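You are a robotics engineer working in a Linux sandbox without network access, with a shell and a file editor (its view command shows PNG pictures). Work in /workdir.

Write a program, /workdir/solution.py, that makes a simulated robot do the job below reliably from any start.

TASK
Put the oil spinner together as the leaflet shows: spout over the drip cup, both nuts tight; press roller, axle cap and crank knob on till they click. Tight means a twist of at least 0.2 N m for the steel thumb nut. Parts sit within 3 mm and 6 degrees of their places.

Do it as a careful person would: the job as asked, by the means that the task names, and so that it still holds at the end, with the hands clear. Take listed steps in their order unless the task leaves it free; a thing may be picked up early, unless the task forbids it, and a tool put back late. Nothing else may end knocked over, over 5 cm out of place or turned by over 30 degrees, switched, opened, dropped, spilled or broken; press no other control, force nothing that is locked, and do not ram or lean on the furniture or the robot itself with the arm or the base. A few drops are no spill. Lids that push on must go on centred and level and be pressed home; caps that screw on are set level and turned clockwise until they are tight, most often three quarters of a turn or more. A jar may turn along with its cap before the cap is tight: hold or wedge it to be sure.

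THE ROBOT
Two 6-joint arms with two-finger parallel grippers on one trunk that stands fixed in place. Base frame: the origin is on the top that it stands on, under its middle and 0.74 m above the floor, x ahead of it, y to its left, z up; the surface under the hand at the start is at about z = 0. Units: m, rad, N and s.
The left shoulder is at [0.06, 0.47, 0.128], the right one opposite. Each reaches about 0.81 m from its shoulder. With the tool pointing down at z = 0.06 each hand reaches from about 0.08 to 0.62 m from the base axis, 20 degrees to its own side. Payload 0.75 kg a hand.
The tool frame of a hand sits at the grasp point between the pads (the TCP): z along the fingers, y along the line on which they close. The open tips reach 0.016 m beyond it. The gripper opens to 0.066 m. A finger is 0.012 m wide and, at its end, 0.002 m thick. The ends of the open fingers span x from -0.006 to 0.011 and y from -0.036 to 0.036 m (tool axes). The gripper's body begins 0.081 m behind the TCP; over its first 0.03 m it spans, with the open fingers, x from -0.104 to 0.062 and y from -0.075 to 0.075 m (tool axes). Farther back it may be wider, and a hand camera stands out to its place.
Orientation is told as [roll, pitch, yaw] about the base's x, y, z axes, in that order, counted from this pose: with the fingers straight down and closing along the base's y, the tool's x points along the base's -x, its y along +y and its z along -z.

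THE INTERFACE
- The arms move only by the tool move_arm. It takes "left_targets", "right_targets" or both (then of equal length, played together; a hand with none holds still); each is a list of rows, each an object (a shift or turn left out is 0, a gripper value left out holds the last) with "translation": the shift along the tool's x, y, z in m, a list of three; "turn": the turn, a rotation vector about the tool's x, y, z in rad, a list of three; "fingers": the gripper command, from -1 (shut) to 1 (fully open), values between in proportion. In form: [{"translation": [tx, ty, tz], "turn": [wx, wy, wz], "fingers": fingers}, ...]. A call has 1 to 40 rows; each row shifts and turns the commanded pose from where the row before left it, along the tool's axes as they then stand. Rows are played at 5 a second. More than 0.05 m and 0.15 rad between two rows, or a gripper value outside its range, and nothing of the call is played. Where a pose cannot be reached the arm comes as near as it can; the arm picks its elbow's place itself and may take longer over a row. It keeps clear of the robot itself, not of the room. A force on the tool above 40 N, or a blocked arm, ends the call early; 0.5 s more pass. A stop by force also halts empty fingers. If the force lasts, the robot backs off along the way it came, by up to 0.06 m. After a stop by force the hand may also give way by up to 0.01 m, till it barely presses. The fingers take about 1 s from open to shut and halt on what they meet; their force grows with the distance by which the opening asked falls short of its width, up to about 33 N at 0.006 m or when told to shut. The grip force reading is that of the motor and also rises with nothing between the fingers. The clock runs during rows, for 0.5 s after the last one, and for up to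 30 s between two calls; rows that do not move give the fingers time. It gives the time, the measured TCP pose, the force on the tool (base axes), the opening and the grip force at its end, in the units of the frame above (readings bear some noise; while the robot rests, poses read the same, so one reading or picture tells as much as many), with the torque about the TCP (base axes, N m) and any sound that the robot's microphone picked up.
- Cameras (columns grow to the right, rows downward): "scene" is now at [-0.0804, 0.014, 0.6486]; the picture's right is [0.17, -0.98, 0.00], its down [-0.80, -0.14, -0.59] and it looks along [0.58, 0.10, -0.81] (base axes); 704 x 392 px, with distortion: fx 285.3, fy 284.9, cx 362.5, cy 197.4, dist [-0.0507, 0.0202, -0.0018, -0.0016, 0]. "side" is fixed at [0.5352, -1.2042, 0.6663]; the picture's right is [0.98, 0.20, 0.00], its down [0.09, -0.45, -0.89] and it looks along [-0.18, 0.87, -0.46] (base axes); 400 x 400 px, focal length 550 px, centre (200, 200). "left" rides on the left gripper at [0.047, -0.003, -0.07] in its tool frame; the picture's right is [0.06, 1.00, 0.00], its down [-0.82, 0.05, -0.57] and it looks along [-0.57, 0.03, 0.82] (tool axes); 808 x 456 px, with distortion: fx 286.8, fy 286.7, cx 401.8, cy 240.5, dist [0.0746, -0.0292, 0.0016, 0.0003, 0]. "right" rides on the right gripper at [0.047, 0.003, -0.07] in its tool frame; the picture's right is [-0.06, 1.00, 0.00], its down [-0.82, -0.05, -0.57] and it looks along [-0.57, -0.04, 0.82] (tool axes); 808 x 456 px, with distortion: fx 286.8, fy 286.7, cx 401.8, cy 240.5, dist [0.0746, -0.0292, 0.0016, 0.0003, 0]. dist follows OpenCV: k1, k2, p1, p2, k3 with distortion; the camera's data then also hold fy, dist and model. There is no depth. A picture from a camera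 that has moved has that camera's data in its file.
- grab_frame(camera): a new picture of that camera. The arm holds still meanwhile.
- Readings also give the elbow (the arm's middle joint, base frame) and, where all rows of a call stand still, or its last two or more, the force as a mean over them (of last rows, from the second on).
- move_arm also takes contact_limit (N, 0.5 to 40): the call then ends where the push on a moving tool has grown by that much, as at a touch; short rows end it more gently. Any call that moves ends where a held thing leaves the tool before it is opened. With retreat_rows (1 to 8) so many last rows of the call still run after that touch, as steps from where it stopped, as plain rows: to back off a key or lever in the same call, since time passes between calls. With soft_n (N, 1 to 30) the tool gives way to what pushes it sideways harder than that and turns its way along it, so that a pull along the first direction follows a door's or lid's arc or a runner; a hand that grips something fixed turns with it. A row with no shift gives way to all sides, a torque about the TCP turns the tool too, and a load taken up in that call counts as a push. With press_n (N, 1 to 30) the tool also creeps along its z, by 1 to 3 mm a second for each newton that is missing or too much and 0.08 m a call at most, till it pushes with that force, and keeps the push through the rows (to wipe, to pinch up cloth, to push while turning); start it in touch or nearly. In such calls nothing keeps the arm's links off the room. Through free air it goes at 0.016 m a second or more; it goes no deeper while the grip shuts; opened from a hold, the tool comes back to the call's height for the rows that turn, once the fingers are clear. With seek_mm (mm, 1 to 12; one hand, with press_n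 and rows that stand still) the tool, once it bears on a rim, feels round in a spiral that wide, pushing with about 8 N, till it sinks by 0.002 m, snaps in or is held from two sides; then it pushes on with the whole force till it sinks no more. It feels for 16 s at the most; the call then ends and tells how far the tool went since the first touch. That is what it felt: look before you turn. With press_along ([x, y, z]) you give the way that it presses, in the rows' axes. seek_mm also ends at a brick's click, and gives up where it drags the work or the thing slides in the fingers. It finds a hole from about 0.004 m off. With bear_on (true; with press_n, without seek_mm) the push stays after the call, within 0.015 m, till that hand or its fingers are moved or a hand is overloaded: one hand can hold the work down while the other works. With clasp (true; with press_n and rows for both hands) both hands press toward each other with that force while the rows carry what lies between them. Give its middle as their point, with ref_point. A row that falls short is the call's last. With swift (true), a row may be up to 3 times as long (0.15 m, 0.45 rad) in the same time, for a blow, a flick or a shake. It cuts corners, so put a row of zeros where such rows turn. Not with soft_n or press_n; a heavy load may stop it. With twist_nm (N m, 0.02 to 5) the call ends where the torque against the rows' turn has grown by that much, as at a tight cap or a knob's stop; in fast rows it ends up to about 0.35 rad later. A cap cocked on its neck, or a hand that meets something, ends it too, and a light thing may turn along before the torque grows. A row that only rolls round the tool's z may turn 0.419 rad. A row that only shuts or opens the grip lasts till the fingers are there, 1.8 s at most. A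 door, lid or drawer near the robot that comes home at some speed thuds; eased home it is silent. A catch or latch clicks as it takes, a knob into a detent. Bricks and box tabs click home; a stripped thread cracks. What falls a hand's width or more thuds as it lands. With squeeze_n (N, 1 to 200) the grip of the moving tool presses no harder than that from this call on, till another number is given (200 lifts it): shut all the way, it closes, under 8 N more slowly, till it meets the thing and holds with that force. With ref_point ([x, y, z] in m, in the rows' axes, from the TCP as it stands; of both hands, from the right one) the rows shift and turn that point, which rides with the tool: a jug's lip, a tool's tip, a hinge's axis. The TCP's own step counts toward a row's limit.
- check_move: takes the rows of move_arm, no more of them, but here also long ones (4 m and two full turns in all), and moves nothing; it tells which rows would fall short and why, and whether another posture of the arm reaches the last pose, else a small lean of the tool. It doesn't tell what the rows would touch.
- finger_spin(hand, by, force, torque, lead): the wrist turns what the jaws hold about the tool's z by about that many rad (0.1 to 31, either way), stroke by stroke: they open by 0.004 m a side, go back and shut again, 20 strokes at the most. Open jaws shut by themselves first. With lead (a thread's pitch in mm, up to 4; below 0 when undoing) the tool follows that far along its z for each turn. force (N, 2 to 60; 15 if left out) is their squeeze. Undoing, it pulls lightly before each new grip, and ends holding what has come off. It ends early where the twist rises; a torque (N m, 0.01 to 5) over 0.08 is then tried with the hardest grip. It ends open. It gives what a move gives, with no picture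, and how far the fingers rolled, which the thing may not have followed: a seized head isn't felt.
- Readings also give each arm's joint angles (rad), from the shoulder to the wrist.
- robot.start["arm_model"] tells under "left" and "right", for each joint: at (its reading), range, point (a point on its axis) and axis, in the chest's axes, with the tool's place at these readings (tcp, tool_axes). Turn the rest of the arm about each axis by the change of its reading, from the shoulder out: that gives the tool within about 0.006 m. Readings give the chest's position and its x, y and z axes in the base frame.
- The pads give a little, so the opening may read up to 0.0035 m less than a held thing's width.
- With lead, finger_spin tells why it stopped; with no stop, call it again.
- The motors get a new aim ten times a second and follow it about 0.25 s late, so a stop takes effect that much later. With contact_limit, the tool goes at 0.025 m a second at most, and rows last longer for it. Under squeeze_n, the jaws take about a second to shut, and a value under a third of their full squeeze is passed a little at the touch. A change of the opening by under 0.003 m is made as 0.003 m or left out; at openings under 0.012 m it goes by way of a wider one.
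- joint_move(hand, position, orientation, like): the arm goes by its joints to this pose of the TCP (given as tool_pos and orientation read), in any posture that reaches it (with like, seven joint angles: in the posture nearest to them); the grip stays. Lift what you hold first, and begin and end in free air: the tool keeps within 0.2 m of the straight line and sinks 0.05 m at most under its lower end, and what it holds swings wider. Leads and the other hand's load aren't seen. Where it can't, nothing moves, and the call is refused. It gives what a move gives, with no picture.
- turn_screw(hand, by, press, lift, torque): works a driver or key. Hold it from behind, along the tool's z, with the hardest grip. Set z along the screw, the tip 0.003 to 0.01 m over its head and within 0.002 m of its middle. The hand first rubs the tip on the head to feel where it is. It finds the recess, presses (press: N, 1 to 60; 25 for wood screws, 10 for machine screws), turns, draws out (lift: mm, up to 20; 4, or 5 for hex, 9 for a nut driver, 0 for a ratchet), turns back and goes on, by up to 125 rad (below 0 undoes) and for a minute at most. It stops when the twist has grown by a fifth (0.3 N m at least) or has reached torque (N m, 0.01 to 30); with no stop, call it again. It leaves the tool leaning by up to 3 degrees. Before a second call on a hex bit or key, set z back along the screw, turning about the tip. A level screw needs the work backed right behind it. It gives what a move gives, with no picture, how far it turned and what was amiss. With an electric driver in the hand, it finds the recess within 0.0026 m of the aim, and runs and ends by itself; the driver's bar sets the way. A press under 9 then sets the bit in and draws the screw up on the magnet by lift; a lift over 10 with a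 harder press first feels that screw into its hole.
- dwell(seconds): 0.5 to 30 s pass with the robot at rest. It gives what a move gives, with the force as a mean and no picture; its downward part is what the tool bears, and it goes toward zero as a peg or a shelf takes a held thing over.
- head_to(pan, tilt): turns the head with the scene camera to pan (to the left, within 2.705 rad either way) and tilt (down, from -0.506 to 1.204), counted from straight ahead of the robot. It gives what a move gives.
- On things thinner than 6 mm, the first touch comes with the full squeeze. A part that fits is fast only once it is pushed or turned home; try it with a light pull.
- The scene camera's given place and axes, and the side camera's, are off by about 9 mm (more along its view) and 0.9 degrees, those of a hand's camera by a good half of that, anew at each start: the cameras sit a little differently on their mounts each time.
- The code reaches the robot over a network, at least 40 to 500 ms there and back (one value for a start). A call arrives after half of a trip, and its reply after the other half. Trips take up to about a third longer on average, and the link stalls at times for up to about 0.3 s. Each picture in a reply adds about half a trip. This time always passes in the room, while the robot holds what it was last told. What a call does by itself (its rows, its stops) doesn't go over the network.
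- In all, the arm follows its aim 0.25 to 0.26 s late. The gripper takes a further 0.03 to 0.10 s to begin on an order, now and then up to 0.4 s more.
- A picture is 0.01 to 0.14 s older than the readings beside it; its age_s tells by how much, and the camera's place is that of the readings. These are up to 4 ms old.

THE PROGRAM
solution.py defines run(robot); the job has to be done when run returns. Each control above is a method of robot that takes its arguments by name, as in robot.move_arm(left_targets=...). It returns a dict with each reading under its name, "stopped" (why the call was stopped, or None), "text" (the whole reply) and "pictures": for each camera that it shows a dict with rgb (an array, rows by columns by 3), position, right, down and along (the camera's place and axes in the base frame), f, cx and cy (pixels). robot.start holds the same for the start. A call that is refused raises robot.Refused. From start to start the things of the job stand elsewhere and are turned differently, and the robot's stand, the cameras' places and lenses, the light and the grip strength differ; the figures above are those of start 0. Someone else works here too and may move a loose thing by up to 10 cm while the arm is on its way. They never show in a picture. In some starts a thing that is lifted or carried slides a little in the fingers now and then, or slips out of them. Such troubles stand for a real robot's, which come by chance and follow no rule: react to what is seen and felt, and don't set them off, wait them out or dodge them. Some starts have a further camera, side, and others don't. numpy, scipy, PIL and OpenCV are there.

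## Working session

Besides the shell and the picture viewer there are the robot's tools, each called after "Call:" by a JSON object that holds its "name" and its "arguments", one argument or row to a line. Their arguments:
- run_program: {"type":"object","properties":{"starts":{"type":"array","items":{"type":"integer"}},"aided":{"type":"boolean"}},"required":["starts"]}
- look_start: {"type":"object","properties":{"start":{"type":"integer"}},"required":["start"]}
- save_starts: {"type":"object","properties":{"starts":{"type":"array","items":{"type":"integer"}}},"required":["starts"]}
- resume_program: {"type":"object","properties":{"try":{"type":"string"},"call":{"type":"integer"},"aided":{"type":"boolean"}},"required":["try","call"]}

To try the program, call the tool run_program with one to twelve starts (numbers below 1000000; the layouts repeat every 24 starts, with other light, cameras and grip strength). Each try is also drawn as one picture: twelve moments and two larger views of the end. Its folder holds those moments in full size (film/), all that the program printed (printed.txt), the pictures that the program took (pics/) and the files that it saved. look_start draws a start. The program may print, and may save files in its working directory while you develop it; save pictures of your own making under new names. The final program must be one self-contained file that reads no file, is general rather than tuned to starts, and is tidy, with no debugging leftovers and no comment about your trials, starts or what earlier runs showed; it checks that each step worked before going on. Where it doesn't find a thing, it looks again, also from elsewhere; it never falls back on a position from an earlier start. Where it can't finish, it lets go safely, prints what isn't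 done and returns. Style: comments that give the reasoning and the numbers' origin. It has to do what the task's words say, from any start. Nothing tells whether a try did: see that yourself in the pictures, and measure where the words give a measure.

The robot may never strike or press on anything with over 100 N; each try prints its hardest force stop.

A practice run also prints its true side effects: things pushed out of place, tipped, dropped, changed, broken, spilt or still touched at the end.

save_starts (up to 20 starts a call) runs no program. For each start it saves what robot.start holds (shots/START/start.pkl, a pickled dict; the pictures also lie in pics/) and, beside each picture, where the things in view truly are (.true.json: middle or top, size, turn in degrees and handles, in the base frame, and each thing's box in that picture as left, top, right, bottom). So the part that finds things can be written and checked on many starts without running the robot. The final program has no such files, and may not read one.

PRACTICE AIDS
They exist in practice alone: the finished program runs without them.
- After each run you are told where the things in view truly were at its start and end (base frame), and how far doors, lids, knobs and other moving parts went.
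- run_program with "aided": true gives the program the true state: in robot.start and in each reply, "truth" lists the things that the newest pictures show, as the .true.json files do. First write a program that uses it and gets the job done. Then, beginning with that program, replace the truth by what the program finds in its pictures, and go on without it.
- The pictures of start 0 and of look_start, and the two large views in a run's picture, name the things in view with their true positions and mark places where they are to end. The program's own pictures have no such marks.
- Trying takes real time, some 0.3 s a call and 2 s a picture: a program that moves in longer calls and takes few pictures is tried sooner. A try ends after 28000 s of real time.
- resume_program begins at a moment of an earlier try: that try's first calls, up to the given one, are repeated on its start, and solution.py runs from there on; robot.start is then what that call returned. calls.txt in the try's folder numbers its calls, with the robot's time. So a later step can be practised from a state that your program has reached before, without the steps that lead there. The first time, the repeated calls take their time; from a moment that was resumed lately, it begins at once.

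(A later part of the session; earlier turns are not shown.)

```bash
cd /workdir; cat src/h_job.py
```

```text
# ---------------------------------------------------------------- the job

@dataclass(eq=False)
class Step:
    """One part's place. Heights are those of its foot, in mm, in the host's frame (the base's if there is none)."""

    part: Part
    x: float
    y: float
    seat: float          # where it comes to rest
    mouth: float         # where it first needs to be centred
    clear: float         # where it is well above what it goes onto
    host: Part = None
    clicks: bool = False
    steepest: float = 90    # degrees of the hand's tilt, beyond which only the pads' corners hold a low part

    @property
    def depth(self):
        return (self.mouth - self.seat) * MM

    @property
    def lift(self):
        return (self.clear - self.seat) * MM


STEPS = [
    Step(BUSH, 0, 0, 66, 101, 121, steepest=15),
    Step(CUP, 0, CUP_RING, 14, 18, 75),
    Step(DRUM, 0, 0, 50, 76, 118),
    Step(BASKET, 0, 0, 76, 101, 145),
    Step(LID, 0, 0, 48.5, 96, 115, BASKET),
    Step(SLEEVE, -POST, 0, 108, 168, 188),
    Step(SLEEVE, POST, 0, 108, 168, 188),
    Step(BAR, 0, 0, 148, 172, 191),
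    Step(NUT, -POST, 0, 165.4, 168, 188),
    Step(NUT, POST, 0, 165.4, 168, 188),
    Step(WHEEL, AXLE, 0, 10, 41, 58, BAR),
    Step(ROLLER, 0, 0, 11, 24, 43, BAR, clicks=True, steepest=30),
    Step(CAP, AXLE, 0, 33, 41, 59, BAR, clicks=True, steepest=30),
    Step(KNOB, CRANK, 0, 11, 25, 45, WHEEL, clicks=True)]

HOVER = 3.5 * MM    # over a pin while the part is centred; heights are known to about 1.5 mm
NEARLY_DOWN = 6.5 * MM    # the arm trails its aim by up to 5 mm; a part that is let go falls the rest
PITCH, BAR_TOP = 1.25 * MM, 158 * MM    # of the studs' thread; where the nuts end
# Twists in N m: of a nut that meets the bar, of a tight one, at which the pads slip on it, and the most to give it.
SNUG, TIGHT, SLIPPING, FIRM = 0.12, 0.21, 0.26, 0.28
WRIST_FRICTION = 0.05                   # N m; what the last joint reads while it turns a loose nut
INSET = 3 * MM                          # from the tool's axis to the middle of the pads
ATTEMPTS = 12


@dataclass(eq=False)
class Load:
    """A part in the fingers. Frames are in the tool's frame."""

    part: Part
    pose: np.ndarray
    shown: np.ndarray = None    # the pose that fits its picture best, which is off a little but shows any slip
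    support: float = 0.0        # of that fit
    view: View = None           # that picture


def slides_of(part):
    """The ways in which the part may move between the pads, in their frame."""
    if part is DRUM:    # a thin, curved wall also rolls and swivels
        roll, lean, swivel, z = grid(span(-4, 4, 1) * DEG, span(-6, 6, 3) * DEG, span(-7, 7, 1) * DEG, span(-2, 10, 1.5) * MM)
        return shift(z=z) @ spin(X, roll) @ spin(Y, lean) @ spin(Z, swivel)
    most = 51 if part.radius < 20 * MM else 30    # a small part may be cocked by a pin that it has landed on
    lean, x, z = grid(span(-most, most, 3) * DEG, span(-4.5, 4.5, 1.5) * MM, span(-3, 11, 1) * MM)
    return shift(x, 0, z) @ spin(Y, lean)


def likeliest_aim(misses, sight):
    """Where to try a part next, given the places (x, y, height over the pin) where it has landed on its pin.

    It goes on from within about 1.2 mm. From within 3 mm it sinks onto the pin's taper, the deeper the nearer.
    The first aim is least sure along the camera's line of sight.
    """
    steps = span(-6, 6, 0.25) * MM
    places = np.column_stack(grid(steps, steps))
    apart = length(places[:, None] - misses[:, :2])
    tops = misses[:, Z] + 1.2 * np.clip(3 * MM - apart, 0, 2 * MM)
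    stray = len(misses) * tops.var(1) / (0.7 * MM) ** 2 + (tops.mean(1) / (1.5 * MM)) ** 2
    odds = ((1 - 0.8 * np.exp(-(apart / (1.2 * MM)) ** 4)).prod(1) * (1 + stray / 5) ** -3
            / (1 + (length(places - 0.35 * np.outer(places @ sight, sight)) / (2 * MM)) ** 2) ** 2)
    return places[cv2.GaussianBlur(odds.reshape(len(steps), -1), (0, 0), 3).argmax()]


class Job(Bench):
    def __init__(self, robot):
        super().__init__(robot)
        self.failed = []        # tool poses at which something went wrong

    def seat_of(self, step, fitted=None):
        """The part's frame when fitted, in the base's frame."""
        host = next((thing.pose for thing in fitted or self.fitted if thing.part is step.host), EYE)
        return host @ shift(step.x * MM, step.y * MM, step.seat * MM)

    def nearest(self, things, step, seat):
        return min((thing for thing in things if thing.part is step.part), default=None,
                   key=lambda thing: length(thing.middle - (self.base @ seat)[:3, 3]))

    # ------------------------------------------------------------ measuring

    def measure_grip(self, arm, view):
        """Notes how the part sits in the fingers just after they have shut on it.

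        One picture tells the lean of a small part badly, so that is taken over from how it stood on the table.
        The drum's thin wall rights itself between the pads, but the drum is large enough to show its lean.
        """
        held = arm.held
        pad, expected = view.tool @ shift(*pad_of(held.part)), view.tool @ held.pose
        if held.part is DRUM:
            pose = view.best_motion(DRUM.body, expected, pad @ slides_of(DRUM) @ inv(pad))
            found = fit([view], DRUM.body, pose, (2, 1, 5, 0.5, 1, 1), reach=4, expected=expected, pivot=pad)
        else:
            found = fit([view], held.part.body, expected, (0.2, 0.3, 0.5, 1.5, 0.7, 0.5), reach=9, pivot=pad)
        free = fit([view], held.part.body, found.pose, (3, 6, 3, 3, 1, 3), reach=4, pivot=pad)
        note("grip", held.part.name, found.support, found.count, step_of(inv(pad) @ found.pose @ inv(expected) @ pad) / np.repeat([DEG, MM], 3),
             "free", free.support, step_of(inv(pad) @ free.pose @ inv(found.pose) @ pad) / np.repeat([DEG, MM], 3))
        show(view, [(held.part.body, found.pose)])
        held.pose, held.shown = inv(view.tool) @ found.pose, inv(view.tool) @ free.pose
        held.support, held.view = free.support, view

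    def track_load(self, arm, view):
        """Brings the held part's pose up to date if it has slid in the fingers; gives the angle that it turned."""
        held, body = arm.held, arm.held.part.body
        if arm.has_lost_load:
            raise Mishap(f"the {held.part.name} has left the fingers")
        pad, before = view.tool @ shift(*pad_of(held.part)), view.tool @ held.shown
        now = fit([view], body, before, (3, 6, 3, 3, 1, 3), reach=6, pivot=pad)
        if now.support < 0.8 * held.support:
            slid = view.best_motion(body, before, pad @ slides_of(held.part) @ inv(pad))
            other = fit([view], body, slid, (3, 3, 3, 2, 1, 2), reach=4, pivot=pad)
            note("   wide", now.support, other.support, step_of(inv(pad) @ other.pose @ inv(before) @ pad) / np.repeat([DEG, MM], 3))
            now = other if other.support > now.support + 0.12 else now
        points, pixels, normals = view.outline(body, before)
        moved = ((view.project(apply(inv(view.pose) @ now.pose @ inv(before), points)) - pixels) * normals).sum(1)
        # The fit also wanders as light and background change. So the edges that it says have moved are asked.
        gaps, strengths = held.view.edges_near(pixels, normals, 2)
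        telling = (abs(moved) > 1.5) & (strengths > 0.3)
        stayed, went = (view.has_edge(pixels + (gaps + way)[:, None] * normals, normals)[telling].sum() for way in (0, moved))
        note("slip?", held.part.name, now.support, np.sqrt(np.mean(moved ** 2)), step_of(inv(pad) @ now.pose @ inv(before) @ pad) / np.repeat([DEG, MM], 3), arm.opening / MM, "votes", len(points), telling.sum(), stayed, went)
        if telling.mean() < 0.3 or went < 1.5 * stayed + 0.05 * len(points):
            return 0.0
        note("SLIPPED")
        slide = inv(view.tool) @ now.pose @ inv(held.shown)
        held.pose, held.shown, held.support, held.view = slide @ held.pose, slide @ held.shown, now.support, view
        return length(step_of(slide)[:3])

    def measure_wheel(self):
        """The wheel turns freely, so its crank pin is looked for anew."""
        wheel = next(thing for thing in self.fitted if thing.part is WHEEL)
        for _ in range(3):
            seen, others = Thing(WHEEL, self.base @ wheel.pose), self.around(wheel)
            orient(seen, [self.look_closely(seen, WHEEL.mark, EYE[None], others)], others)
            note("wheel", seen.oriented, step_of(inv(self.base @ wheel.pose) @ seen.pose) / np.repeat([DEG, MM], 3))
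            wheel.pose = wheel.pose @ spin(Z, yaw_of(inv(self.base @ wheel.pose) @ seen.pose))
            if seen.oriented:
                break

    def sight_fitted(self, view, step):
        """The latest fitted part as the view shows it: in its seat or higher up its pin. And how much higher."""
        thing = self.fitted[-1]
        self.track_base([view], Body())
        seat, others = self.base @ thing.pose, Body().joined(self.things(thing))
        higher = view.best_motion(step.part.body, seat, shift(z=span(0, step.depth + 10 * MM, 0.5 * MM)), others)
        found, other = (fit([view], step.part.body, pose, (1, 1, 0.01, 0.7, 0.7, 1.5), others, reach=4) for pose in (seat, higher))
        note("   heights", found.support, other.support, (inv(seat) @ found.pose)[Z, 3] / MM, (inv(seat) @ other.pose)[Z, 3] / MM)
        found = other if other.support > found.support + 0.08 else found    # it was felt to go down
        foot = np.zeros((1, 3))
        if step.part is CUP:    # no pin holds it upright, so one side may stand on the ring
            rim, foot = seat @ shift(z=CUP.height), ring(CUP.radius, 0, 12)[0]
            found = max((fit([view], CUP.body, shift(*start) @ seat, (6, 6, 0.01, 2, 2, 2), others, reach, seat, rim)
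                         for start in ring(1.5 * MM, 0, 6)[0] for reach in (3, 9)), key=lambda found: found.support)
        seen = Thing(step.part, found.pose, thing.merit * merit_of(view, step.part, found, others, LENIENT))
        note("seated", step.part.name, seen.merit, found.support, found.count, step_of(inv(seat) @ found.pose) / np.repeat([DEG, MM], 3))
        show(view, [(step.part.body, found.pose), (self.assembly(thing), self.base)])
        return seen, apply(inv(seat) @ found.pose, foot)[:, Z].max()

    # ------------------------------------------------------------ taking and putting down

    def take(self, thing, move, lift):
        arm, part = move.arm, thing.part
        self.approach(arm, thing.pose @ move.grasp, lift, open_for(part))
        self.measure(thing, arm.look())
        arm.glide(thing.pose @ move.grasp)
        self.measure(thing, arm.look())
        if length(arm.settle(thing.pose @ move.grasp, pad_of(part), 1.5 * MM)) > 4.5 * MM:
            raise Mishap(f"the hand does not get to the {part.name}")
        arm.grip(0, squeeze_n=part.squeeze)
        self.tumbled.add(part)
        note("gripped", part.name, arm.opening / MM, arm.reading("finger_force"))
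        if not max(part.width / 2, part.width - 4) < arm.opening / MM < part.width + 2:
            thing.sure = False
            raise Mishap(f"the fingers did not shut on the {part.name}")
        grip = inv(arm.pose) @ thing.pose
        self.loose.remove(thing)
        arm.held, arm.moves = Load(part, shift(y=-apply(grip @ move.grasp, pad_of(part))[Y]) @ grip), 0
        self.measure_grip(arm, arm.look())
        arm.withdraw()

    def let_go(self, arm):
        arm.grip(open_for(arm.held.part))
        arm.held, arm.moves = None, 0
        arm.withdraw()

    def shed(self, arm):
        """Lets go, just above the table, of a part that sits too askew to be stood up. It will be looked for."""
        part, grip = arm.held.part, DOWNWARD @ arm.held.pose
        lowest = min(apply(grip, part.body.cloud)[:, Z].min(), apply(DOWNWARD, hand_corners(0)[0])[:, Z].min())
        grasps = spin(Z, HEADINGS[:, None]) @ shift(*-apply(grip, part.centre)[:2], 2 * MM - lowest) @ DOWNWARD
        router = Router.for_given(arm, grasps, self.failed)
        stop, grasp, price = router.cheapest_of(router.spots(self.room(), [UPRIGHT]))
        if not np.isfinite(price):
            raise Mishap(f"no place to put the {part.name} down")
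        self.approach(arm, stop.pose @ grasp, stop.lift)
        arm.glide(stop.pose @ grasp, 0.3, free=False)
        self.lose(part, stop.pose[:3, 3])
        self.let_go(arm)

    def set_down(self, arm, target=None):
        """Puts the held part on the table, at the target or wherever it suits."""
        part, router = arm.held.part, Router.for_held(arm, self.failed)
        stop, grasp, price = router.cheapest_of([router.stop(target, self.room())] if target is not None else [])
        if price > 2 * REGRIP:
            stop, grasp, price = router.cheapest_of(router.spots(self.room(), part.rests))
        if not np.isfinite(price):
            self.shed(arm)
            raise Mishap(f"the {part.name} could not be stood up")
        pose = stop.pose @ grasp @ arm.held.pose
        self.approach(arm, pose @ inv(arm.held.pose), stop.lift)
        self.track_load(arm, arm.look())
        arm.glide(shift(z=4 * MM) @ pose @ inv(arm.held.pose))
        arm.glide(shift(z=-1.5 * MM) @ pose @ inv(arm.held.pose), 0.2, free=False)
        self.loose.append(Thing(part, pose))
        self.let_go(arm)
        self.measure(self.loose[-1], arm.look())
        return self.loose[-1]

    def bring(self, thing, step):
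        """Gets the thing into a hand that can fit it; gives the last move."""
        for _ in range(6):
            if not thing.oriented:
                self.inspect(thing)
            room, seat = self.room(thing), self.base @ self.seat_of(step)
            aside, rise = length((thing.pose - seat)[:2, 3]), (thing.pose - seat)[Z, 3]
            lift = max(lift_for(step.part), step.lift - rise) if aside < 5 * MM else None
            for least_gap in LEAST_GAPS:
                router = Router.for_loose(self.arms, thing, self.failed, least_gap)
                start = router.stop(thing.pose, room.above(thing.bottom), lift)
                move = router.first_move(start, self.goal_for(router, step, room, seat), direct=not thing.askew)
                if move:
                    break
            else:
                break
            note("move", thing.part.name, move.arm.side, move.final, tilt_of(thing.pose @ move.grasp) / DEG)
            self.take(thing, move, start.lift)
            if move.final:
                return move
            thing = self.set_down(move.arm, move.target)
        raise Mishap(f"no grip takes the {thing.part.name} to its place")

    def goal_for(self, router, step, room, seat):
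        """The router's stop at the step's place."""
        tilts = tilt_of(router.grasps[0])
        extra = self.wrench_prices(tilts, room, seat)[:, None] if step.part is NUT else 0.0
        return router.stop(seat, room, step.lift, extra + 0.6 * np.maximum(tilts / DEG - step.steepest, 0))
< truncated lines 269-368 >
..., aside), 0.2, free=False)
            note("down", step_of(inv(seat()) @ arm.pose @ held.pose) / np.repeat([DEG, MM], 3), arm.reading("contact_force"))
        # A part that binds on its pins is righted and worked down by small moves and twists, under a light push.
        for k, way in enumerate(np.arange(12) * 135 * DEG):
            if part is not DRUM and height() > (NEARLY_DOWN - MM if step.clicks else 3 * MM):
                lean, middle = step_of(inv(seat()) @ arm.pose @ held.pose)[:2], (place()[:2] + aside) / 2
                wish = nudge(np.r_[-lean, (-1) ** k * 1.2 * DEG, middle + 2.3 * MM * np.array([np.cos(way), np.sin(way)]),
                                   max(height() - 10 * MM, -2 * MM)])
                arm.glide(seat() @ wish @ inv(held.pose), 0.3, free=False)
                note("JIGGLE", way / DEG, step_of(inv(seat()) @ arm.pose @ held.pose) / np.repeat([DEG, MM], 3), arm.reading("contact_force"))
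        # The fork leaves the spout two degrees either way, and holds it 13 mm up if it lands on a prong.
        for turn in np.array([3, -3, 6, -6, 9, -9]) * DEG:
            if part is DRUM and height() > NEARLY_DOWN:
                note("FORK", turn / DEG)
                arm.glide(tool_at(18 * MM), 0.3, free=False)
                heading = turn
                arm.glide(tool_at(18 * MM), 0.2, free=False)
                arm.glide(tool_at(0), 0.2, free=False)
        if height() > NEARLY_DOWN:
            raise Mishap(f"the {part.name} does not go all the way down")
        if step.clicks:
            self.press(arm, tool_at(0, aside))

    def press(self, arm, home):
        """Aims deeper and deeper below the home pose until the part clicks; the wrist is kept from giving way."""
        wish = home
        while "snap" not in self.link.heard:
            if arm.reading("contact_force")[Z] > 34 or (home - wish)[Z, 3] > 60 * MM or self.link.reply["stopped"]:
                raise Mishap(f"the {arm.held.part.name} does not click")
            righting = nudge(np.r_[0.5 * step_of(home @ inv(arm.pose))[:3], 0, 0, -4 * MM])
            wish = about(apply(wish @ arm.held.pose, (0, 0, 0)), righting) @ wish
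            arm.drive(arm.solve(wish)[0], free=False)
            note("press", (home - wish)[Z, 3] / MM, step_of(inv(home @ arm.held.pose) @ arm.pose @ arm.held.pose) / np.repeat([DEG, MM], 3), arm.reading("contact_force"))
        arm.drive(arm.solve(home)[0], free=False)

    def tighten(self, step, arm=None, tilt=0.0):
        """Screws the latest nut down in strokes: the one that the arm has just set on, or one let go half way."""
        nut, opening = self.fitted[-1], open_for(NUT)
        room, seat = self.room(nut), self.base @ self.seat_of(step)
        if arm is None:
            number, k = divmod(self.wrench_prices(TILTS, room, seat).argmin(), len(TILTS))
            arm, tilt = self.arms[number], TILTS[k]
        grasp, upright = wrench_at(tilt), tilt == 0
        high, low = free_arc(arm, room, seat, grasp)
        if high - low < 0.65:
            raise Mishap("there is no room to turn the nut")

        def hand(heading, rise=0.0, inset=0.0):
            return self.base @ nut.pose @ spin(Z, heading) @ shift(z=rise) @ grasp @ shift(-inset)

        def heading():
            return low - 0.2 + (yaw_of(inv(self.base @ nut.pose) @ arm.pose @ inv(grasp)) - low + 0.2) % (2 * np.pi)

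        def swing(end, rate, rise=0.0, inset=0.0):
            start = heading()
            path = arm.solve(hand(start + eased(int(abs(end - start) / rate) + 2) * (end - start), rise, inset))[0]
            if upright and not rise:    # only the last joint has to move
                path = np.c_[np.tile(arm.angles[:5], (len(path), 1)), path[:, 5]]
            return path

        def turns_left():
            return (nut.pose[Z, 3] - BAR_TOP) / PITCH

        def twist():
            """Only the torque about the tool's own axis is free of the other joints' friction."""
            axis = arm.pose[:3, Z]
            return (-axis @ arm.reading("wrist_torque") - WRIST_FRICTION) / -axis[Z]

        def give_way():
            """The nut centres the shut fingers. If that pulls the hand aside, the base is not where it was thought."""
            aside = (inv(hand(heading())) @ arm.pose)[Y, 3]
            self.base = shift(*0.6 * aside * arm.pose[:2, Y]) @ self.base

        def sight_nut():
            """The strokes of a tilted hand can drag the base along."""
            view, others = arm.look(), Body().joined(self.things(nut))
            seen = weigh(view, Thing(NUT, self.base @ nut.pose), others, 3, height=1)
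            note("   nut", seen.merit, (seen.pose - self.base @ nut.pose)[:3, 3] / MM)
            if seen.merit < 0.7 * CONVINCING:
                raise Mishap("the nut is not to be seen on its stud")
            self.base = shift(*0.7 * (seen.pose - self.base @ nut.pose)[:2, 3]) @ self.base

        def regrip(room_needed, inset=0.0):
            arm.grip(opening)
            if heading() - low < room_needed and upright:
                arm.drive(swing(high, 0.4))
            elif heading() - low < room_needed:
                arm.drive(np.vstack([arm.straight(hand(heading(), 18 * MM)), swing(high, 0.13, 18 * MM)]))
                sight_nut()
                arm.glide(hand(high), 0.3)
            for _ in range(3):
                miss = arm.settle(hand(min(heading(), high), inset=inset), pad_of(SPUN_NUT), 0.7 * MM, 4 * DEG)
                if length(miss) < 3 * MM:
                    break
            else:
                raise Mishap("the hand does not get to the nut")
            arm.grip(0)
            note("   regrip", miss / MM, arm.opening / MM, arm.reading("wrist_torque"))
            if abs(arm.opening / MM - NUT.width) > 3:
                nut.merit /= 2    # it now takes a clearer picture to believe that it is there
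                raise Mishap("the fingers did not shut on the nut")
            give_way()

        def stroke(turn, rise=0.0):
            """Whether the nut has met resistance."""
            start = heading()
            path = swing(max(start - turn, low), 0.4 if upright and turn > 1 and not rise else 0.12, rise)
            stopped = arm.drive(path, free=False, twist_nm=SNUG)["stopped"]
            nut.pose[Z, 3] = max(nut.pose[Z, 3] - (start - heading()) / (2 * np.pi) * PITCH, BAR_TOP)
            note("stroke", start - heading(), turns_left(), (stopped or "")[:50], twist(), arm.reading("wrist_torque"), arm.reading("contact_force"),
                 step_of(inv(hand(heading())) @ arm.pose) / np.repeat([DEG, MM], 3), arm.opening / MM)
            give_way()
            return bool(stopped) or twist() > SNUG

        def wring():
            """Turns on in small steps, over one of the nut's twelve flats at most; gives the greatest twist.

            The pads slip at 0.26 N m or more, and then the nut rolls along them. So it is held in their middle.
            A tilted hand feels the twist badly, but it does feel a corner of the nut push the pads 0.7 mm apart.
            """
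            regrip(0.6, INSET)
            start, most, widths = heading(), 0.0, [arm.opening]
            for turn in span(0.075, 0.6, 0.075):
                stopped = arm.drive(swing(start - turn, 0.1, inset=INSET), free=False)["stopped"]
                note("   wring", start - heading(), twist(), arm.reading("wrist_torque"), arm.reading("contact_force"), step_of(inv(hand(heading(), inset=INSET)) @ arm.pose)[3:] / MM, arm.opening / MM)
                if stopped or arm.opening < widths[0] - 2 * MM:
                    break
                widths.append(arm.opening)
                if min(np.ptp(widths), np.diff(widths).clip(0).sum()) > 0.6 * MM:
                    return max(most, SLIPPING)
                slipping, most = twist() < most + 0.01, max(twist(), most)
                if most > FIRM or (slipping and most > TIGHT + 0.03):
                    break
            return most

        if arm.held:    # the first stroke is made as the nut was carried, pressing lightly for the thread to catch
            grasp, arm.held = spin(Z, -yaw_of(inv(grasp @ arm.held.pose))) @ inv(arm.held.pose), None
            stroke(2 * np.pi, -3 * MM)
            grasp = wrench_at(tilt)
            regrip(0.3)
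        else:
            self.approach(arm, hand(high), step.lift, opening)
            sight_nut()
            arm.glide(hand(high), 0.3)
            regrip(0)
        # The last third of a turn is made in short strokes. The thread may have caught up to two turns late.
        wrings = []
        for _ in range(int(turns_left() * 2 * np.pi / (high - low)) + 40):
            if heading() - low < 0.3:
                regrip(0.3)
            if stroke(max((turns_left() - 0.35) * 2 * np.pi, 0.5)):
                for _ in range(2 if turns_left() < 1 else 0):
                    wrings.append(wring())
                    if wrings[-1] > FIRM or sum(most > TIGHT for most in wrings) > 1:
                        arm.grip(opening)
                        arm.withdraw()
                        return self.follow_base()    # the twist may have turned it
                regrip(0.6)
        raise Mishap("the nut does not get tight")

    def place(self, step):
        """Fetches the step's part and puts it in its place; a nut is screwed down, too."""
        self.recount()
        if step.host is WHEEL:
            self.measure_wheel()
        part, seat = step.part, self.base @ self.seat_of(step)
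        thing = self.nearest(self.loose, step, self.seat_of(step))
        if thing is None:
            raise Mishap(f"the {part.name} is nowhere to be seen")
        aside, rise = length((thing.pose - seat)[:2, 3]), (thing.pose - seat)[Z, 3]
        if part is NUT and aside < 6 * MM and -10 * MM < rise < 1.5 * MM and lean_of(thing.pose) < 10 * DEG:
            self.loose.remove(thing)    # it is on its thread after all, and must not be pulled at
            self.fitted.append(Thing(part, shift(z=rise) @ self.seat_of(step)))
            return self.tighten(step)
        move = self.bring(thing, step)
        arm, heading = move.arm, 0.0
        if part is NUT:
            heading = free_arc(arm, self.room(), seat, wrench_at(tilt_of(move.grasp)))[0] - yaw_of(move.grasp @ DOWNWARD)
        elif part.is_round:
            router = Router.for_held(arm, self.failed)
            _, grasp, price = router.cheapest_of([router.stop(seat, self.room(), step.lift)])
            if not np.isfinite(price):
                raise Mishap(f"the {part.name} cannot be fitted with this grip")
            heading = yaw_of(grasp @ arm.held.pose)
        self.link.heard = ""
        try:
            self.mount(arm, step, heading)
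        except Mishap:
            if arm.errand and arm.has_lost_load:    # it may have dropped onto its pin; the check will tell
                self.fitted.append(Thing(part, self.seat_of(step)))
            raise
        self.fitted.append(Thing(part, self.seat_of(step)))
        if part is NUT:    # its twist is proof enough that it sits
            self.tighten(step, arm, tilt_of(move.grasp))
        else:
            self.let_go(arm)
            self.check(step, arm.look())

    def check(self, step, view=None):
        """Makes sure that the part sits in its place; else it counts as a loose one again."""
        thing, sights = self.fitted[-1], []
        for attempt in range(3):
            if attempt == 1:
                self.follow_base()
            placed = Thing(step.part, self.base @ thing.pose)
            view = view or self.look_closely(placed, step.part.body, EYE[None], self.around(thing))
            sights.append(self.sight_fitted(view, step))
            seen, rise = sights[-1]
            if seen.merit > 0.8 * CONVINCING and rise < 3.5 * MM:    # heights are seen to about 2.5 mm
                break
            view = None
        else:
            note("NOT SEATED")
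            self.fitted.pop()
            seen, rise = max(sights, key=lambda sight: sight[0].merit)
            if seen.merit > CONVINCING:
                self.loose.append(seen)
            self.lose(step.part, seen.middle)
            raise Mishap(f"the {step.part.name} does not sit in its place")
        if step.part is DRUM:
            view = self.look_closely(placed, DRUM.mark, EYE[None], self.around(thing))
            orient(placed, [view], self.around(thing))
            note("drum yaw", placed.oriented, step_of(inv(self.base @ thing.pose) @ placed.pose) / np.repeat([DEG, MM], 3))
            if placed.oriented and abs(yaw_of(inv(self.base) @ placed.pose)) > 12 * DEG:    # beside the fork
                self.fitted.pop()
                self.loose.append(placed)
                raise Mishap("the spout is not over the cup")

    def do(self, step):
        """Does the step, or what is left of it."""
        if len(self.fitted) > STEPS.index(step):
            self.check(step)
            if step.part is NUT:
                self.tighten(step)
            elif step.clicks and "snap" not in self.link.heard:
                self.loose.append(Thing(step.part, self.base @ self.fitted.pop().pose))
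        if len(self.fitted) == STEPS.index(step):
            self.place(step)

    # ------------------------------------------------------------ when things go wrong

    def recount(self):
        """Searches for the parts that are neither fitted nor known to lie somewhere."""
        missing = [step.part for step in STEPS]
        for thing in self.loose + self.fitted:
            missing.remove(thing.part)
        if missing:
            self.search(missing)

    def clear_hands(self):
        """Gets both hands empty and up in the free air."""
        for arm in self.arms:
            if arm.has_lost_load:
                self.lose(arm.held.part, arm.pose[:3, 3])
                arm.held = None
            if arm.errand:
                self.failed.append(arm.errand[0])
                if not arm.held:
                    arm.grip(min(max(arm.opening + 2 * PLAY, 40 * MM), FULL_OPENING))
                arm.withdraw(free=False)
            if arm.held:
                thing = self.set_down(arm)
                thing.oriented = thing.part.mark is None
        if self.base is not None:
            self.go_home()

    def persist(self, action, *arguments):
        """Whether the action has worked in the end. After a mishap it begins anew with clear hands."""
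        for attempt in range(ATTEMPTS):
            try:
                if attempt:
                    self.clear_hands()
                if attempt and self.head is not None:
                    self.follow_base()
                action(*arguments)
                return True
            except (Mishap, ValueError, LookupError) as trouble:    # the last two from a picture that shows nothing
                print(f"Trouble: {trouble}.")
                note("MISHAP", trouble, "" if isinstance(trouble, Mishap) else traceback.format_exc())
        return False
```

```bash
cd /workdir; sed -n 265,372p src/h_job.py; cat src/i_run.py; cat dev/z_job.py dev/z_note.py
```

```text
        """The router's stop at the step's place."""
        tilts = tilt_of(router.grasps[0])
        extra = self.wrench_prices(tilts, room, seat)[:, None] if step.part is NUT else 0.0
        return router.stop(seat, room, step.lift, extra + 0.6 * np.maximum(tilts / DEG - step.steepest, 0))

    def wrench_prices(self, tilts, room, seat):
        """For each arm and tilt, a price for the strokes that a nut takes. An upright hand only has to roll."""
        arcs = np.array([[-np.diff(free_arc(arm, room, seat, wrench_at(tilt)))[0] if 0 <= tilt < 50 * DEG else 0.0
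                          for tilt in tilts] for arm in self.arms])
        prices = 40 / (arcs + 0.01) + 25 * (tilts != 0)
        return np.where(arcs > 0.7, prices - prices.min(), np.inf)

    def make_way(self):
        """Moves to free places those parts that the growing spinner would box in before their turn comes."""
        fitted, waiting = [], list(self.loose)
        for step in STEPS:
            seat = self.seat_of(step, fitted)
            thing = self.nearest(waiting, step, seat)
            if thing:
                waiting.remove(thing)
                spinner = [(BASE, self.base)] + [(other.part.body, self.base @ other.pose) for other in fitted]
                router = Router.for_loose(self.arms, thing, self.failed)
                later = self.room(things=spinner + [(other.part.body, other.pose) for other in waiting])
                price = router.cheapest_of([router.stop(thing.pose, later)])[2]
                note("later", thing.part.name, price)
                if price > 4 and router.cheapest_of([router.stop(thing.pose, self.room(thing))])[2] < price - 1:
                    if not thing.oriented and thing.lean:
                        self.inspect(thing)
                    start = router.stop(thing.pose, self.room(thing))
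                    goal = router.stop(self.base @ seat, self.room(things=spinner + self.things(thing)[1:]), step.lift)
                    move = router.first_move(start, goal, direct=False)
                    if move:
                        self.take(thing, move, start.lift)
                        waiting.append(self.set_down(move.arm, move.target))
                        waiting[-1].oriented = thing.oriented
            fitted.append(Thing(step.part, seat))

    # ------------------------------------------------------------ fitting

    def mount(self, arm, step, heading):
        """Centres the held part over its place and lowers it there."""
        held, part, drift = arm.held, step.part, np.zeros(2)

        def seat():
            return shift(*drift) @ self.base @ self.seat_of(step) @ spin(Z, heading)

        def tool_at(height, aside=(0, 0)):
            return seat() @ shift(*aside, height) @ inv(held.pose)

        def place():
            return (inv(seat()) @ arm.pose @ held.pose)[:3, 3]

        def height():
            return place()[Z]

        def measure():
            """Whether the hand's camera makes out the base past the part.

            What is left of the arm's errors shows as a drift of the spinner round the seat, and is allowed for.
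            """
            view = arm.look()
            if self.track_load(arm, view) > 8 * DEG:    # more than the way in was planned for
                raise Mishap(f"the {part.name} has turned in the fingers")
            screen = Body().joined([(part.body, view.tool @ held.pose)])
            seen = self.track_base([view], screen)
            pivot = self.base @ self.seat_of(step)
            near = fit([view], self.assembly(), self.base, (0.01, 0.01, 0.2, 1.5, 1.5, 1), screen, pivot=pivot)
            drift[:] = (near.pose @ self.seat_of(step) - pivot)[:2, 3] * (near.support > 0.4)
            note("   drift", near.support, near.count, (near.pose @ self.seat_of(step) - pivot)[:3, 3] / MM)
            show(view, [(part.body, view.tool @ held.pose), (self.assembly(), near.pose)])
            note("   off", step_of(inv(seat()) @ view.tool @ held.pose) / np.repeat([DEG, MM], 3))
            return seen

        self.approach(arm, tool_at(0), step.lift)
        if not measure() and self.spot_base():
            raise Mishap("the base has been moved")
        # Aiming 9 mm down the pin presses with some 10 N if the part lands on top, which its grip still bears.
        # A part that has gone on trails that aim by up to 2.5 mm; one that has not stays on the pin's taper.
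        entered = max(step.depth - 5.5 * MM, min(step.depth, 4 * MM))
        aside, misses = (0, 0), []
        for _ in range(10):
            arm.glide(tool_at(step.depth + 2 * HOVER, aside), 0.3)    # a long way down may overshoot by 6 mm
            measure()
            miss = arm.settle(tool_at(step.depth + HOVER, aside), held.pose[:3, 3], 0.7 * MM, (2 if part.is_round else 0.3) * DEG)
            note("settled", length(miss[:2]) / MM, (height() - step.depth) / MM)
            if length(miss[:2]) > 1.3 * MM:    # it has sunk onto the pin on its way
                note("RESETTLE")
                continue
            arm.glide(tool_at(max(step.depth - 9 * MM, -2 * MM), aside), 0.15, free=False)
            note("in", (height() - step.depth) / MM, step_of(inv(seat()) @ arm.pose @ held.pose) / np.repeat([DEG, MM], 3), arm.reading("contact_force"))
            if entered < height() < step.depth - 2.5 * MM:    # on the taper, or only trailing: the same push tells
                aside = place()[:2]
                arm.glide(tool_at(height() - 8 * MM, aside), 0.15, free=False)
                note("in2", (height() - step.depth) / MM, step_of(inv(seat()) @ arm.pose @ held.pose) / np.repeat([DEG, MM], 3), arm.reading("contact_force"))
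            if height() < entered:
                break
            note("BLOCKED")
            misses.append(place() - (0, 0, step.depth))
            arm.glide(tool_at(step.depth + 3 * HOVER, aside), 0.3)
            aside = likeliest_aim(np.array(misses), unit((inv(seat()) @ arm.pose)[:2, X]))
        else:
            raise Mishap(f"the {part.name} does not go onto its pin")
        if step.depth > 8 * MM:
            arm.glide(tool_at(0, aside), 0.2, free=False)
            note("down", step_of(inv(seat()) @ arm.pose @ held.pose) / np.repeat([DEG, MM], 3), arm.reading("contact_force"))
        # A part that binds on its pins is righted and worked down by small moves and twists, under a light push.
        for k, way in enumerate(np.arange(12) * 135 * DEG):
            if part is not DRUM and height() > (NEARLY_DOWN - MM if step.clicks else 3 * MM):
def run(robot):
    job, left = Job(robot), list(STEPS)
    if job.persist(job.survey, [step.part for step in STEPS]):
        job.persist(job.make_way)
        while left and job.persist(job.do, left[0]):
            left.pop(0)
    if not job.persist(job.clear_hands):
        print("Not done: the hands could not be brought clear.")
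    if left:
        print("Not done:", ", ".join(step.part.name for step in left) + ".")
    else:
        print("The oil spinner is put together.")
import os
WATCH=[None];SHOWN=[0];CALLS=[0];JOB=[None]
def show(view,items,scale=1.5):
    im=cv2.resize(view.rgb.clip(0,255).astype(np.uint8)[...,::-1],None,fx=scale,fy=scale,interpolation=cv2.INTER_CUBIC)
    for k,(body,pose) in enumerate(items):
        others=Body().joined([it for j,it in enumerate(items) if j!=k])
        for p in view.outline(body,pose,others)[1]:
            u,v=np.round((p+0.5)*scale-0.5).astype(int);im[v,u]=[(0,0,255),(255,255,0),(255,0,255)][k%3]
    cv2.imwrite(f'v{CALLS[0]:04d}_{SHOWN[0]:03d}.jpg',im,[1,90]);note(f'      [v{CALLS[0]:04d}_{SHOWN[0]:03d}]');SHOWN[0]+=1
_init=View.__init__
def _keep(s,picture,opening=None): _init(s,picture,opening);s.picture=picture
View.__init__=_keep
def dump(tag,views,*rest):
    if not views: return
    light=[(v.picture,v.opening,v.pose,v.mount,v.tool) for v in views]
    rest=[[([p for p in NAMES.values() if p.body is b]+[None])[0:1]+[q] for b,q in r] if isinstance(r,list) and r and isinstance(r[0],tuple) else r for r in rest]
    P(open(f'{tag}{CALLS[0]:04d}.pkl','wb')).dump((light,rest,JOB[0].link.robot.truth,JOB[0].base));note('dumped',tag,CALLS[0])
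    for t in JOB[0].link.robot.truth.values():
        if NAMES.get(t['name']) is WATCH[0]: note('   TRUE',t['name'],np.array(t['centre'])/MM,'tilt',t['tilt'],t['foot_top_z'])
DICE=np.random.default_rng(int(time.time()));DROPPED=set()
class Spy:
    def __init__(s,robot): s.r=robot;s.start=robot.start;s.Refused=robot.Refused;s.truth={}
    def __getattr__(s,name):
        f=getattr(s.r,name)
        def g(**k):
            b=JOB[0];arm=b and name=='move_arm' and next((a for a in b.arms if a.held and a.side+'_targets' in k),None)
            lifting=arm and DROPAT[1]>1 and arm.errand and arm.moves==0 and arm.held.shown is not None and len(k[arm.side+'_targets'])>3
            if arm and (lifting or DROPAT[1]<=1 and not arm.errand and len(k[arm.side+'_targets'])>9) and arm.held.part.name in DROPS and len(b.fitted) not in DROPPED and b.head is not None:
                rows=k[arm.side+'_targets'];n=int(len(rows)*DICE.uniform(*DROPAT));DROPPED.add(len(b.fitted))
                if lifting:
                    up=(arm.pose[:3,:3].T@np.r_[DICE.normal(0,0.006,2),0.015]).tolist()
                    rows=rows+[{'translation':up} for _ in range(6)];n=len(rows)-6+DICE.integers(-2,3)
                rows=rows[:n+3];rows[n]=dict(rows[n],fingers=min(1,(arm.opening+0.016)/0.033-1))
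                f(**{arm.side+'_targets':rows});r=f(**{arm.side+'_targets':[{'fingers':-1}]});CALLS[0]+=2
                arm.aim=frame(Rotation.from_euler("xyz",r[arm.side+"_orientation"]).as_matrix(),r[arm.side+"_tool_pos"])@DOWNWARD
                r=s.r.joint_move(hand=arm.side,position=list(r[arm.side+"_tool_pos"]),orientation=list(r[arm.side+"_orientation"]));CALLS[0]+=1
                b.link.reply=r;note('   >> DROPPED',arm.held.part.name,n,arm.pose[:3,3]/MM,(inv(b.base)@arm.pose)[:3,3]/MM)
                return dict(r,stopped='dropped on purpose')
            r=f(**k);CALLS[0]+=1
            for i,t in enumerate(r.get('truth',[]) if name=='grab_frame' else []): s.truth[t['name'],sum(u['name']==t['name'] for u in r['truth'][:i])]=t
            s.last=r
            extra=[l for l in r['text'].split('\n') if l and 'joints allow' not in l and not l.startswith(('time_s','left_','right_','chest','head ','stops so far'))]
            if extra and name!='grab_frame': note('   >>',CALLS[0],name,' | '.join(extra).replace('; the commanded pose is now the measured one','')[:300])
            b=JOB[0]
            if name=='grab_frame' and WATCH[0] and b:
                for t in r.get('truth',[]):
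                    if t['name']=='spinner base': s.base=t
                for t in r.get('truth',[]):
                    if NAMES.get(t['name']) is WATCH[0] and hasattr(s,'base'):
                        B=shift(*s.base['centre'][:2])@spin(Z,s.base['yaw']*DEG)@shift(y=0.041)
                        c=apply(inv(B),t['centre']);txt=''
                        for a in b.arms:
                            if a.held:
                                e=apply(b.base,c)-apply(a.pose@a.held.pose,(0,0,a.held.part.height/2))
                                if length(e)<0.03: txt=f' inhand err {e/MM}'
                        if length(c[:2])<0.14 or txt: note('      T',c/MM,'tilt',t['tilt'],'yaw',t['yaw']-s.base['yaw'],t['foot_top_z'],'B',s.base['centre'][:2],s.base['yaw'],txt)
            return r
        return g
class P(pickle.Pickler):
    def persistent_id(s,o):
        if isinstance(o,type) and o.__name__ in ('Job','Arm','Link','Thing','Load'): return ('cls',o.__name__)
        if isinstance(o,Part): return ('part',o.name)
        if isinstance(o,Step): return ('step',STEPS.index(o))
        if isinstance(o,Spy): return ('robot',0)
def save(b,k):
    P(open(f'state{k:02d}.pkl','wb')).dump(dict(k=k,calls=CALLS[0],job=b));note('==== step',k,'call',CALLS[0],'time',b.link.reply['time_s'],'cpu',time.process_time())
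def restore(robot,f):
    class U(pickle.Unpickler):
        def persistent_load(s,i): return {'cls':lambda:globals()[i[1]],'part':lambda:{p.name:p for p in NAMES.values()}[i[1]],'step':lambda:STEPS[i[1]],'robot':lambda:robot}[i[0]]()
    st=U(open(f,'rb')).load();CALLS[0]=st['calls']
    return st['job'],st['k']
def run(robot):
    robot=Spy(robot)
    try:
        if RESUME:
            best=min(RESUME.split(','),key=lambda f:abs(restore(robot,f)[0].link.reply['time_s']-robot.start['time_s']));note(best)
            b,first=restore(robot,best);b.link.call('dwell',seconds=0.5);JOB[0]=b
        else:
            b=JOB[0]=Job(robot);first=0
            assert b.persist(b.survey,[s.part for s in STEPS]);note('surveyed',b.link.reply['time_s'],'cpu',time.process_time())
            b.persist(b.make_way)
        for k in range(first,LAST):
            save(b,k);WATCH[0]=STEPS[k].part
            assert b.persist(b.do,STEPS[k])
        save(b,LAST)
        b.persist(b.clear_hands);robot.grab_frame(camera='scene')
    except Exception:
        note(traceback.format_exc());print(traceback.format_exc()[-300:])
import pickle,time,traceback
np.set_printoptions(precision=2,suppress=True,linewidth=200)
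LOGF=[]
def note(*a):
    if not LOGF: LOGF.append(open('log.txt','w'))
    print(*[f'{x:.2f}' if isinstance(x,(float,np.floating)) else x for x in a],flush=True,file=LOGF[0])
NAMES={'drip cup':CUP,'bearing bush':BUSH,'spinner drum':DRUM,'spinner basket':BASKET,'spinner lid':LID,'spacer sleeve':SLEEVE,'bridge bar':BAR,'hand wheel':WHEEL,'steel thumb nut':NUT,'drive roller':ROLLER,'axle cap':CAP,'crank knob':KNOB}
def layout(ts):
    things=[];base=leaf=None
    for t in ts:
        P=shift(*t['centre'][:2])@spin(Z,t['yaw']*DEG)
        if t['name']=='spinner base': base=P@shift(y=0.041)
        elif 'leaflet' in t['name']: leaf=P@spin(Z,90*DEG)@shift(-0.0965)
        elif t['name'] in NAMES:
            p=NAMES[t['name']]
            if p is DRUM: P=P@shift(y=0.013)
            things.append(Thing(p,P@p.resting(LYING if p is KNOB else UPRIGHT)))
    return base,leaf,things

import sys as _sys,types as _types
if __name__ not in _sys.modules or _sys.modules[__name__].__dict__ is not globals():
    class _M(_types.ModuleType):
        def __getattr__(s,n): return globals()[n]
    _sys.modules[__name__]=_M(__name__)
SETTLELOG=4
```

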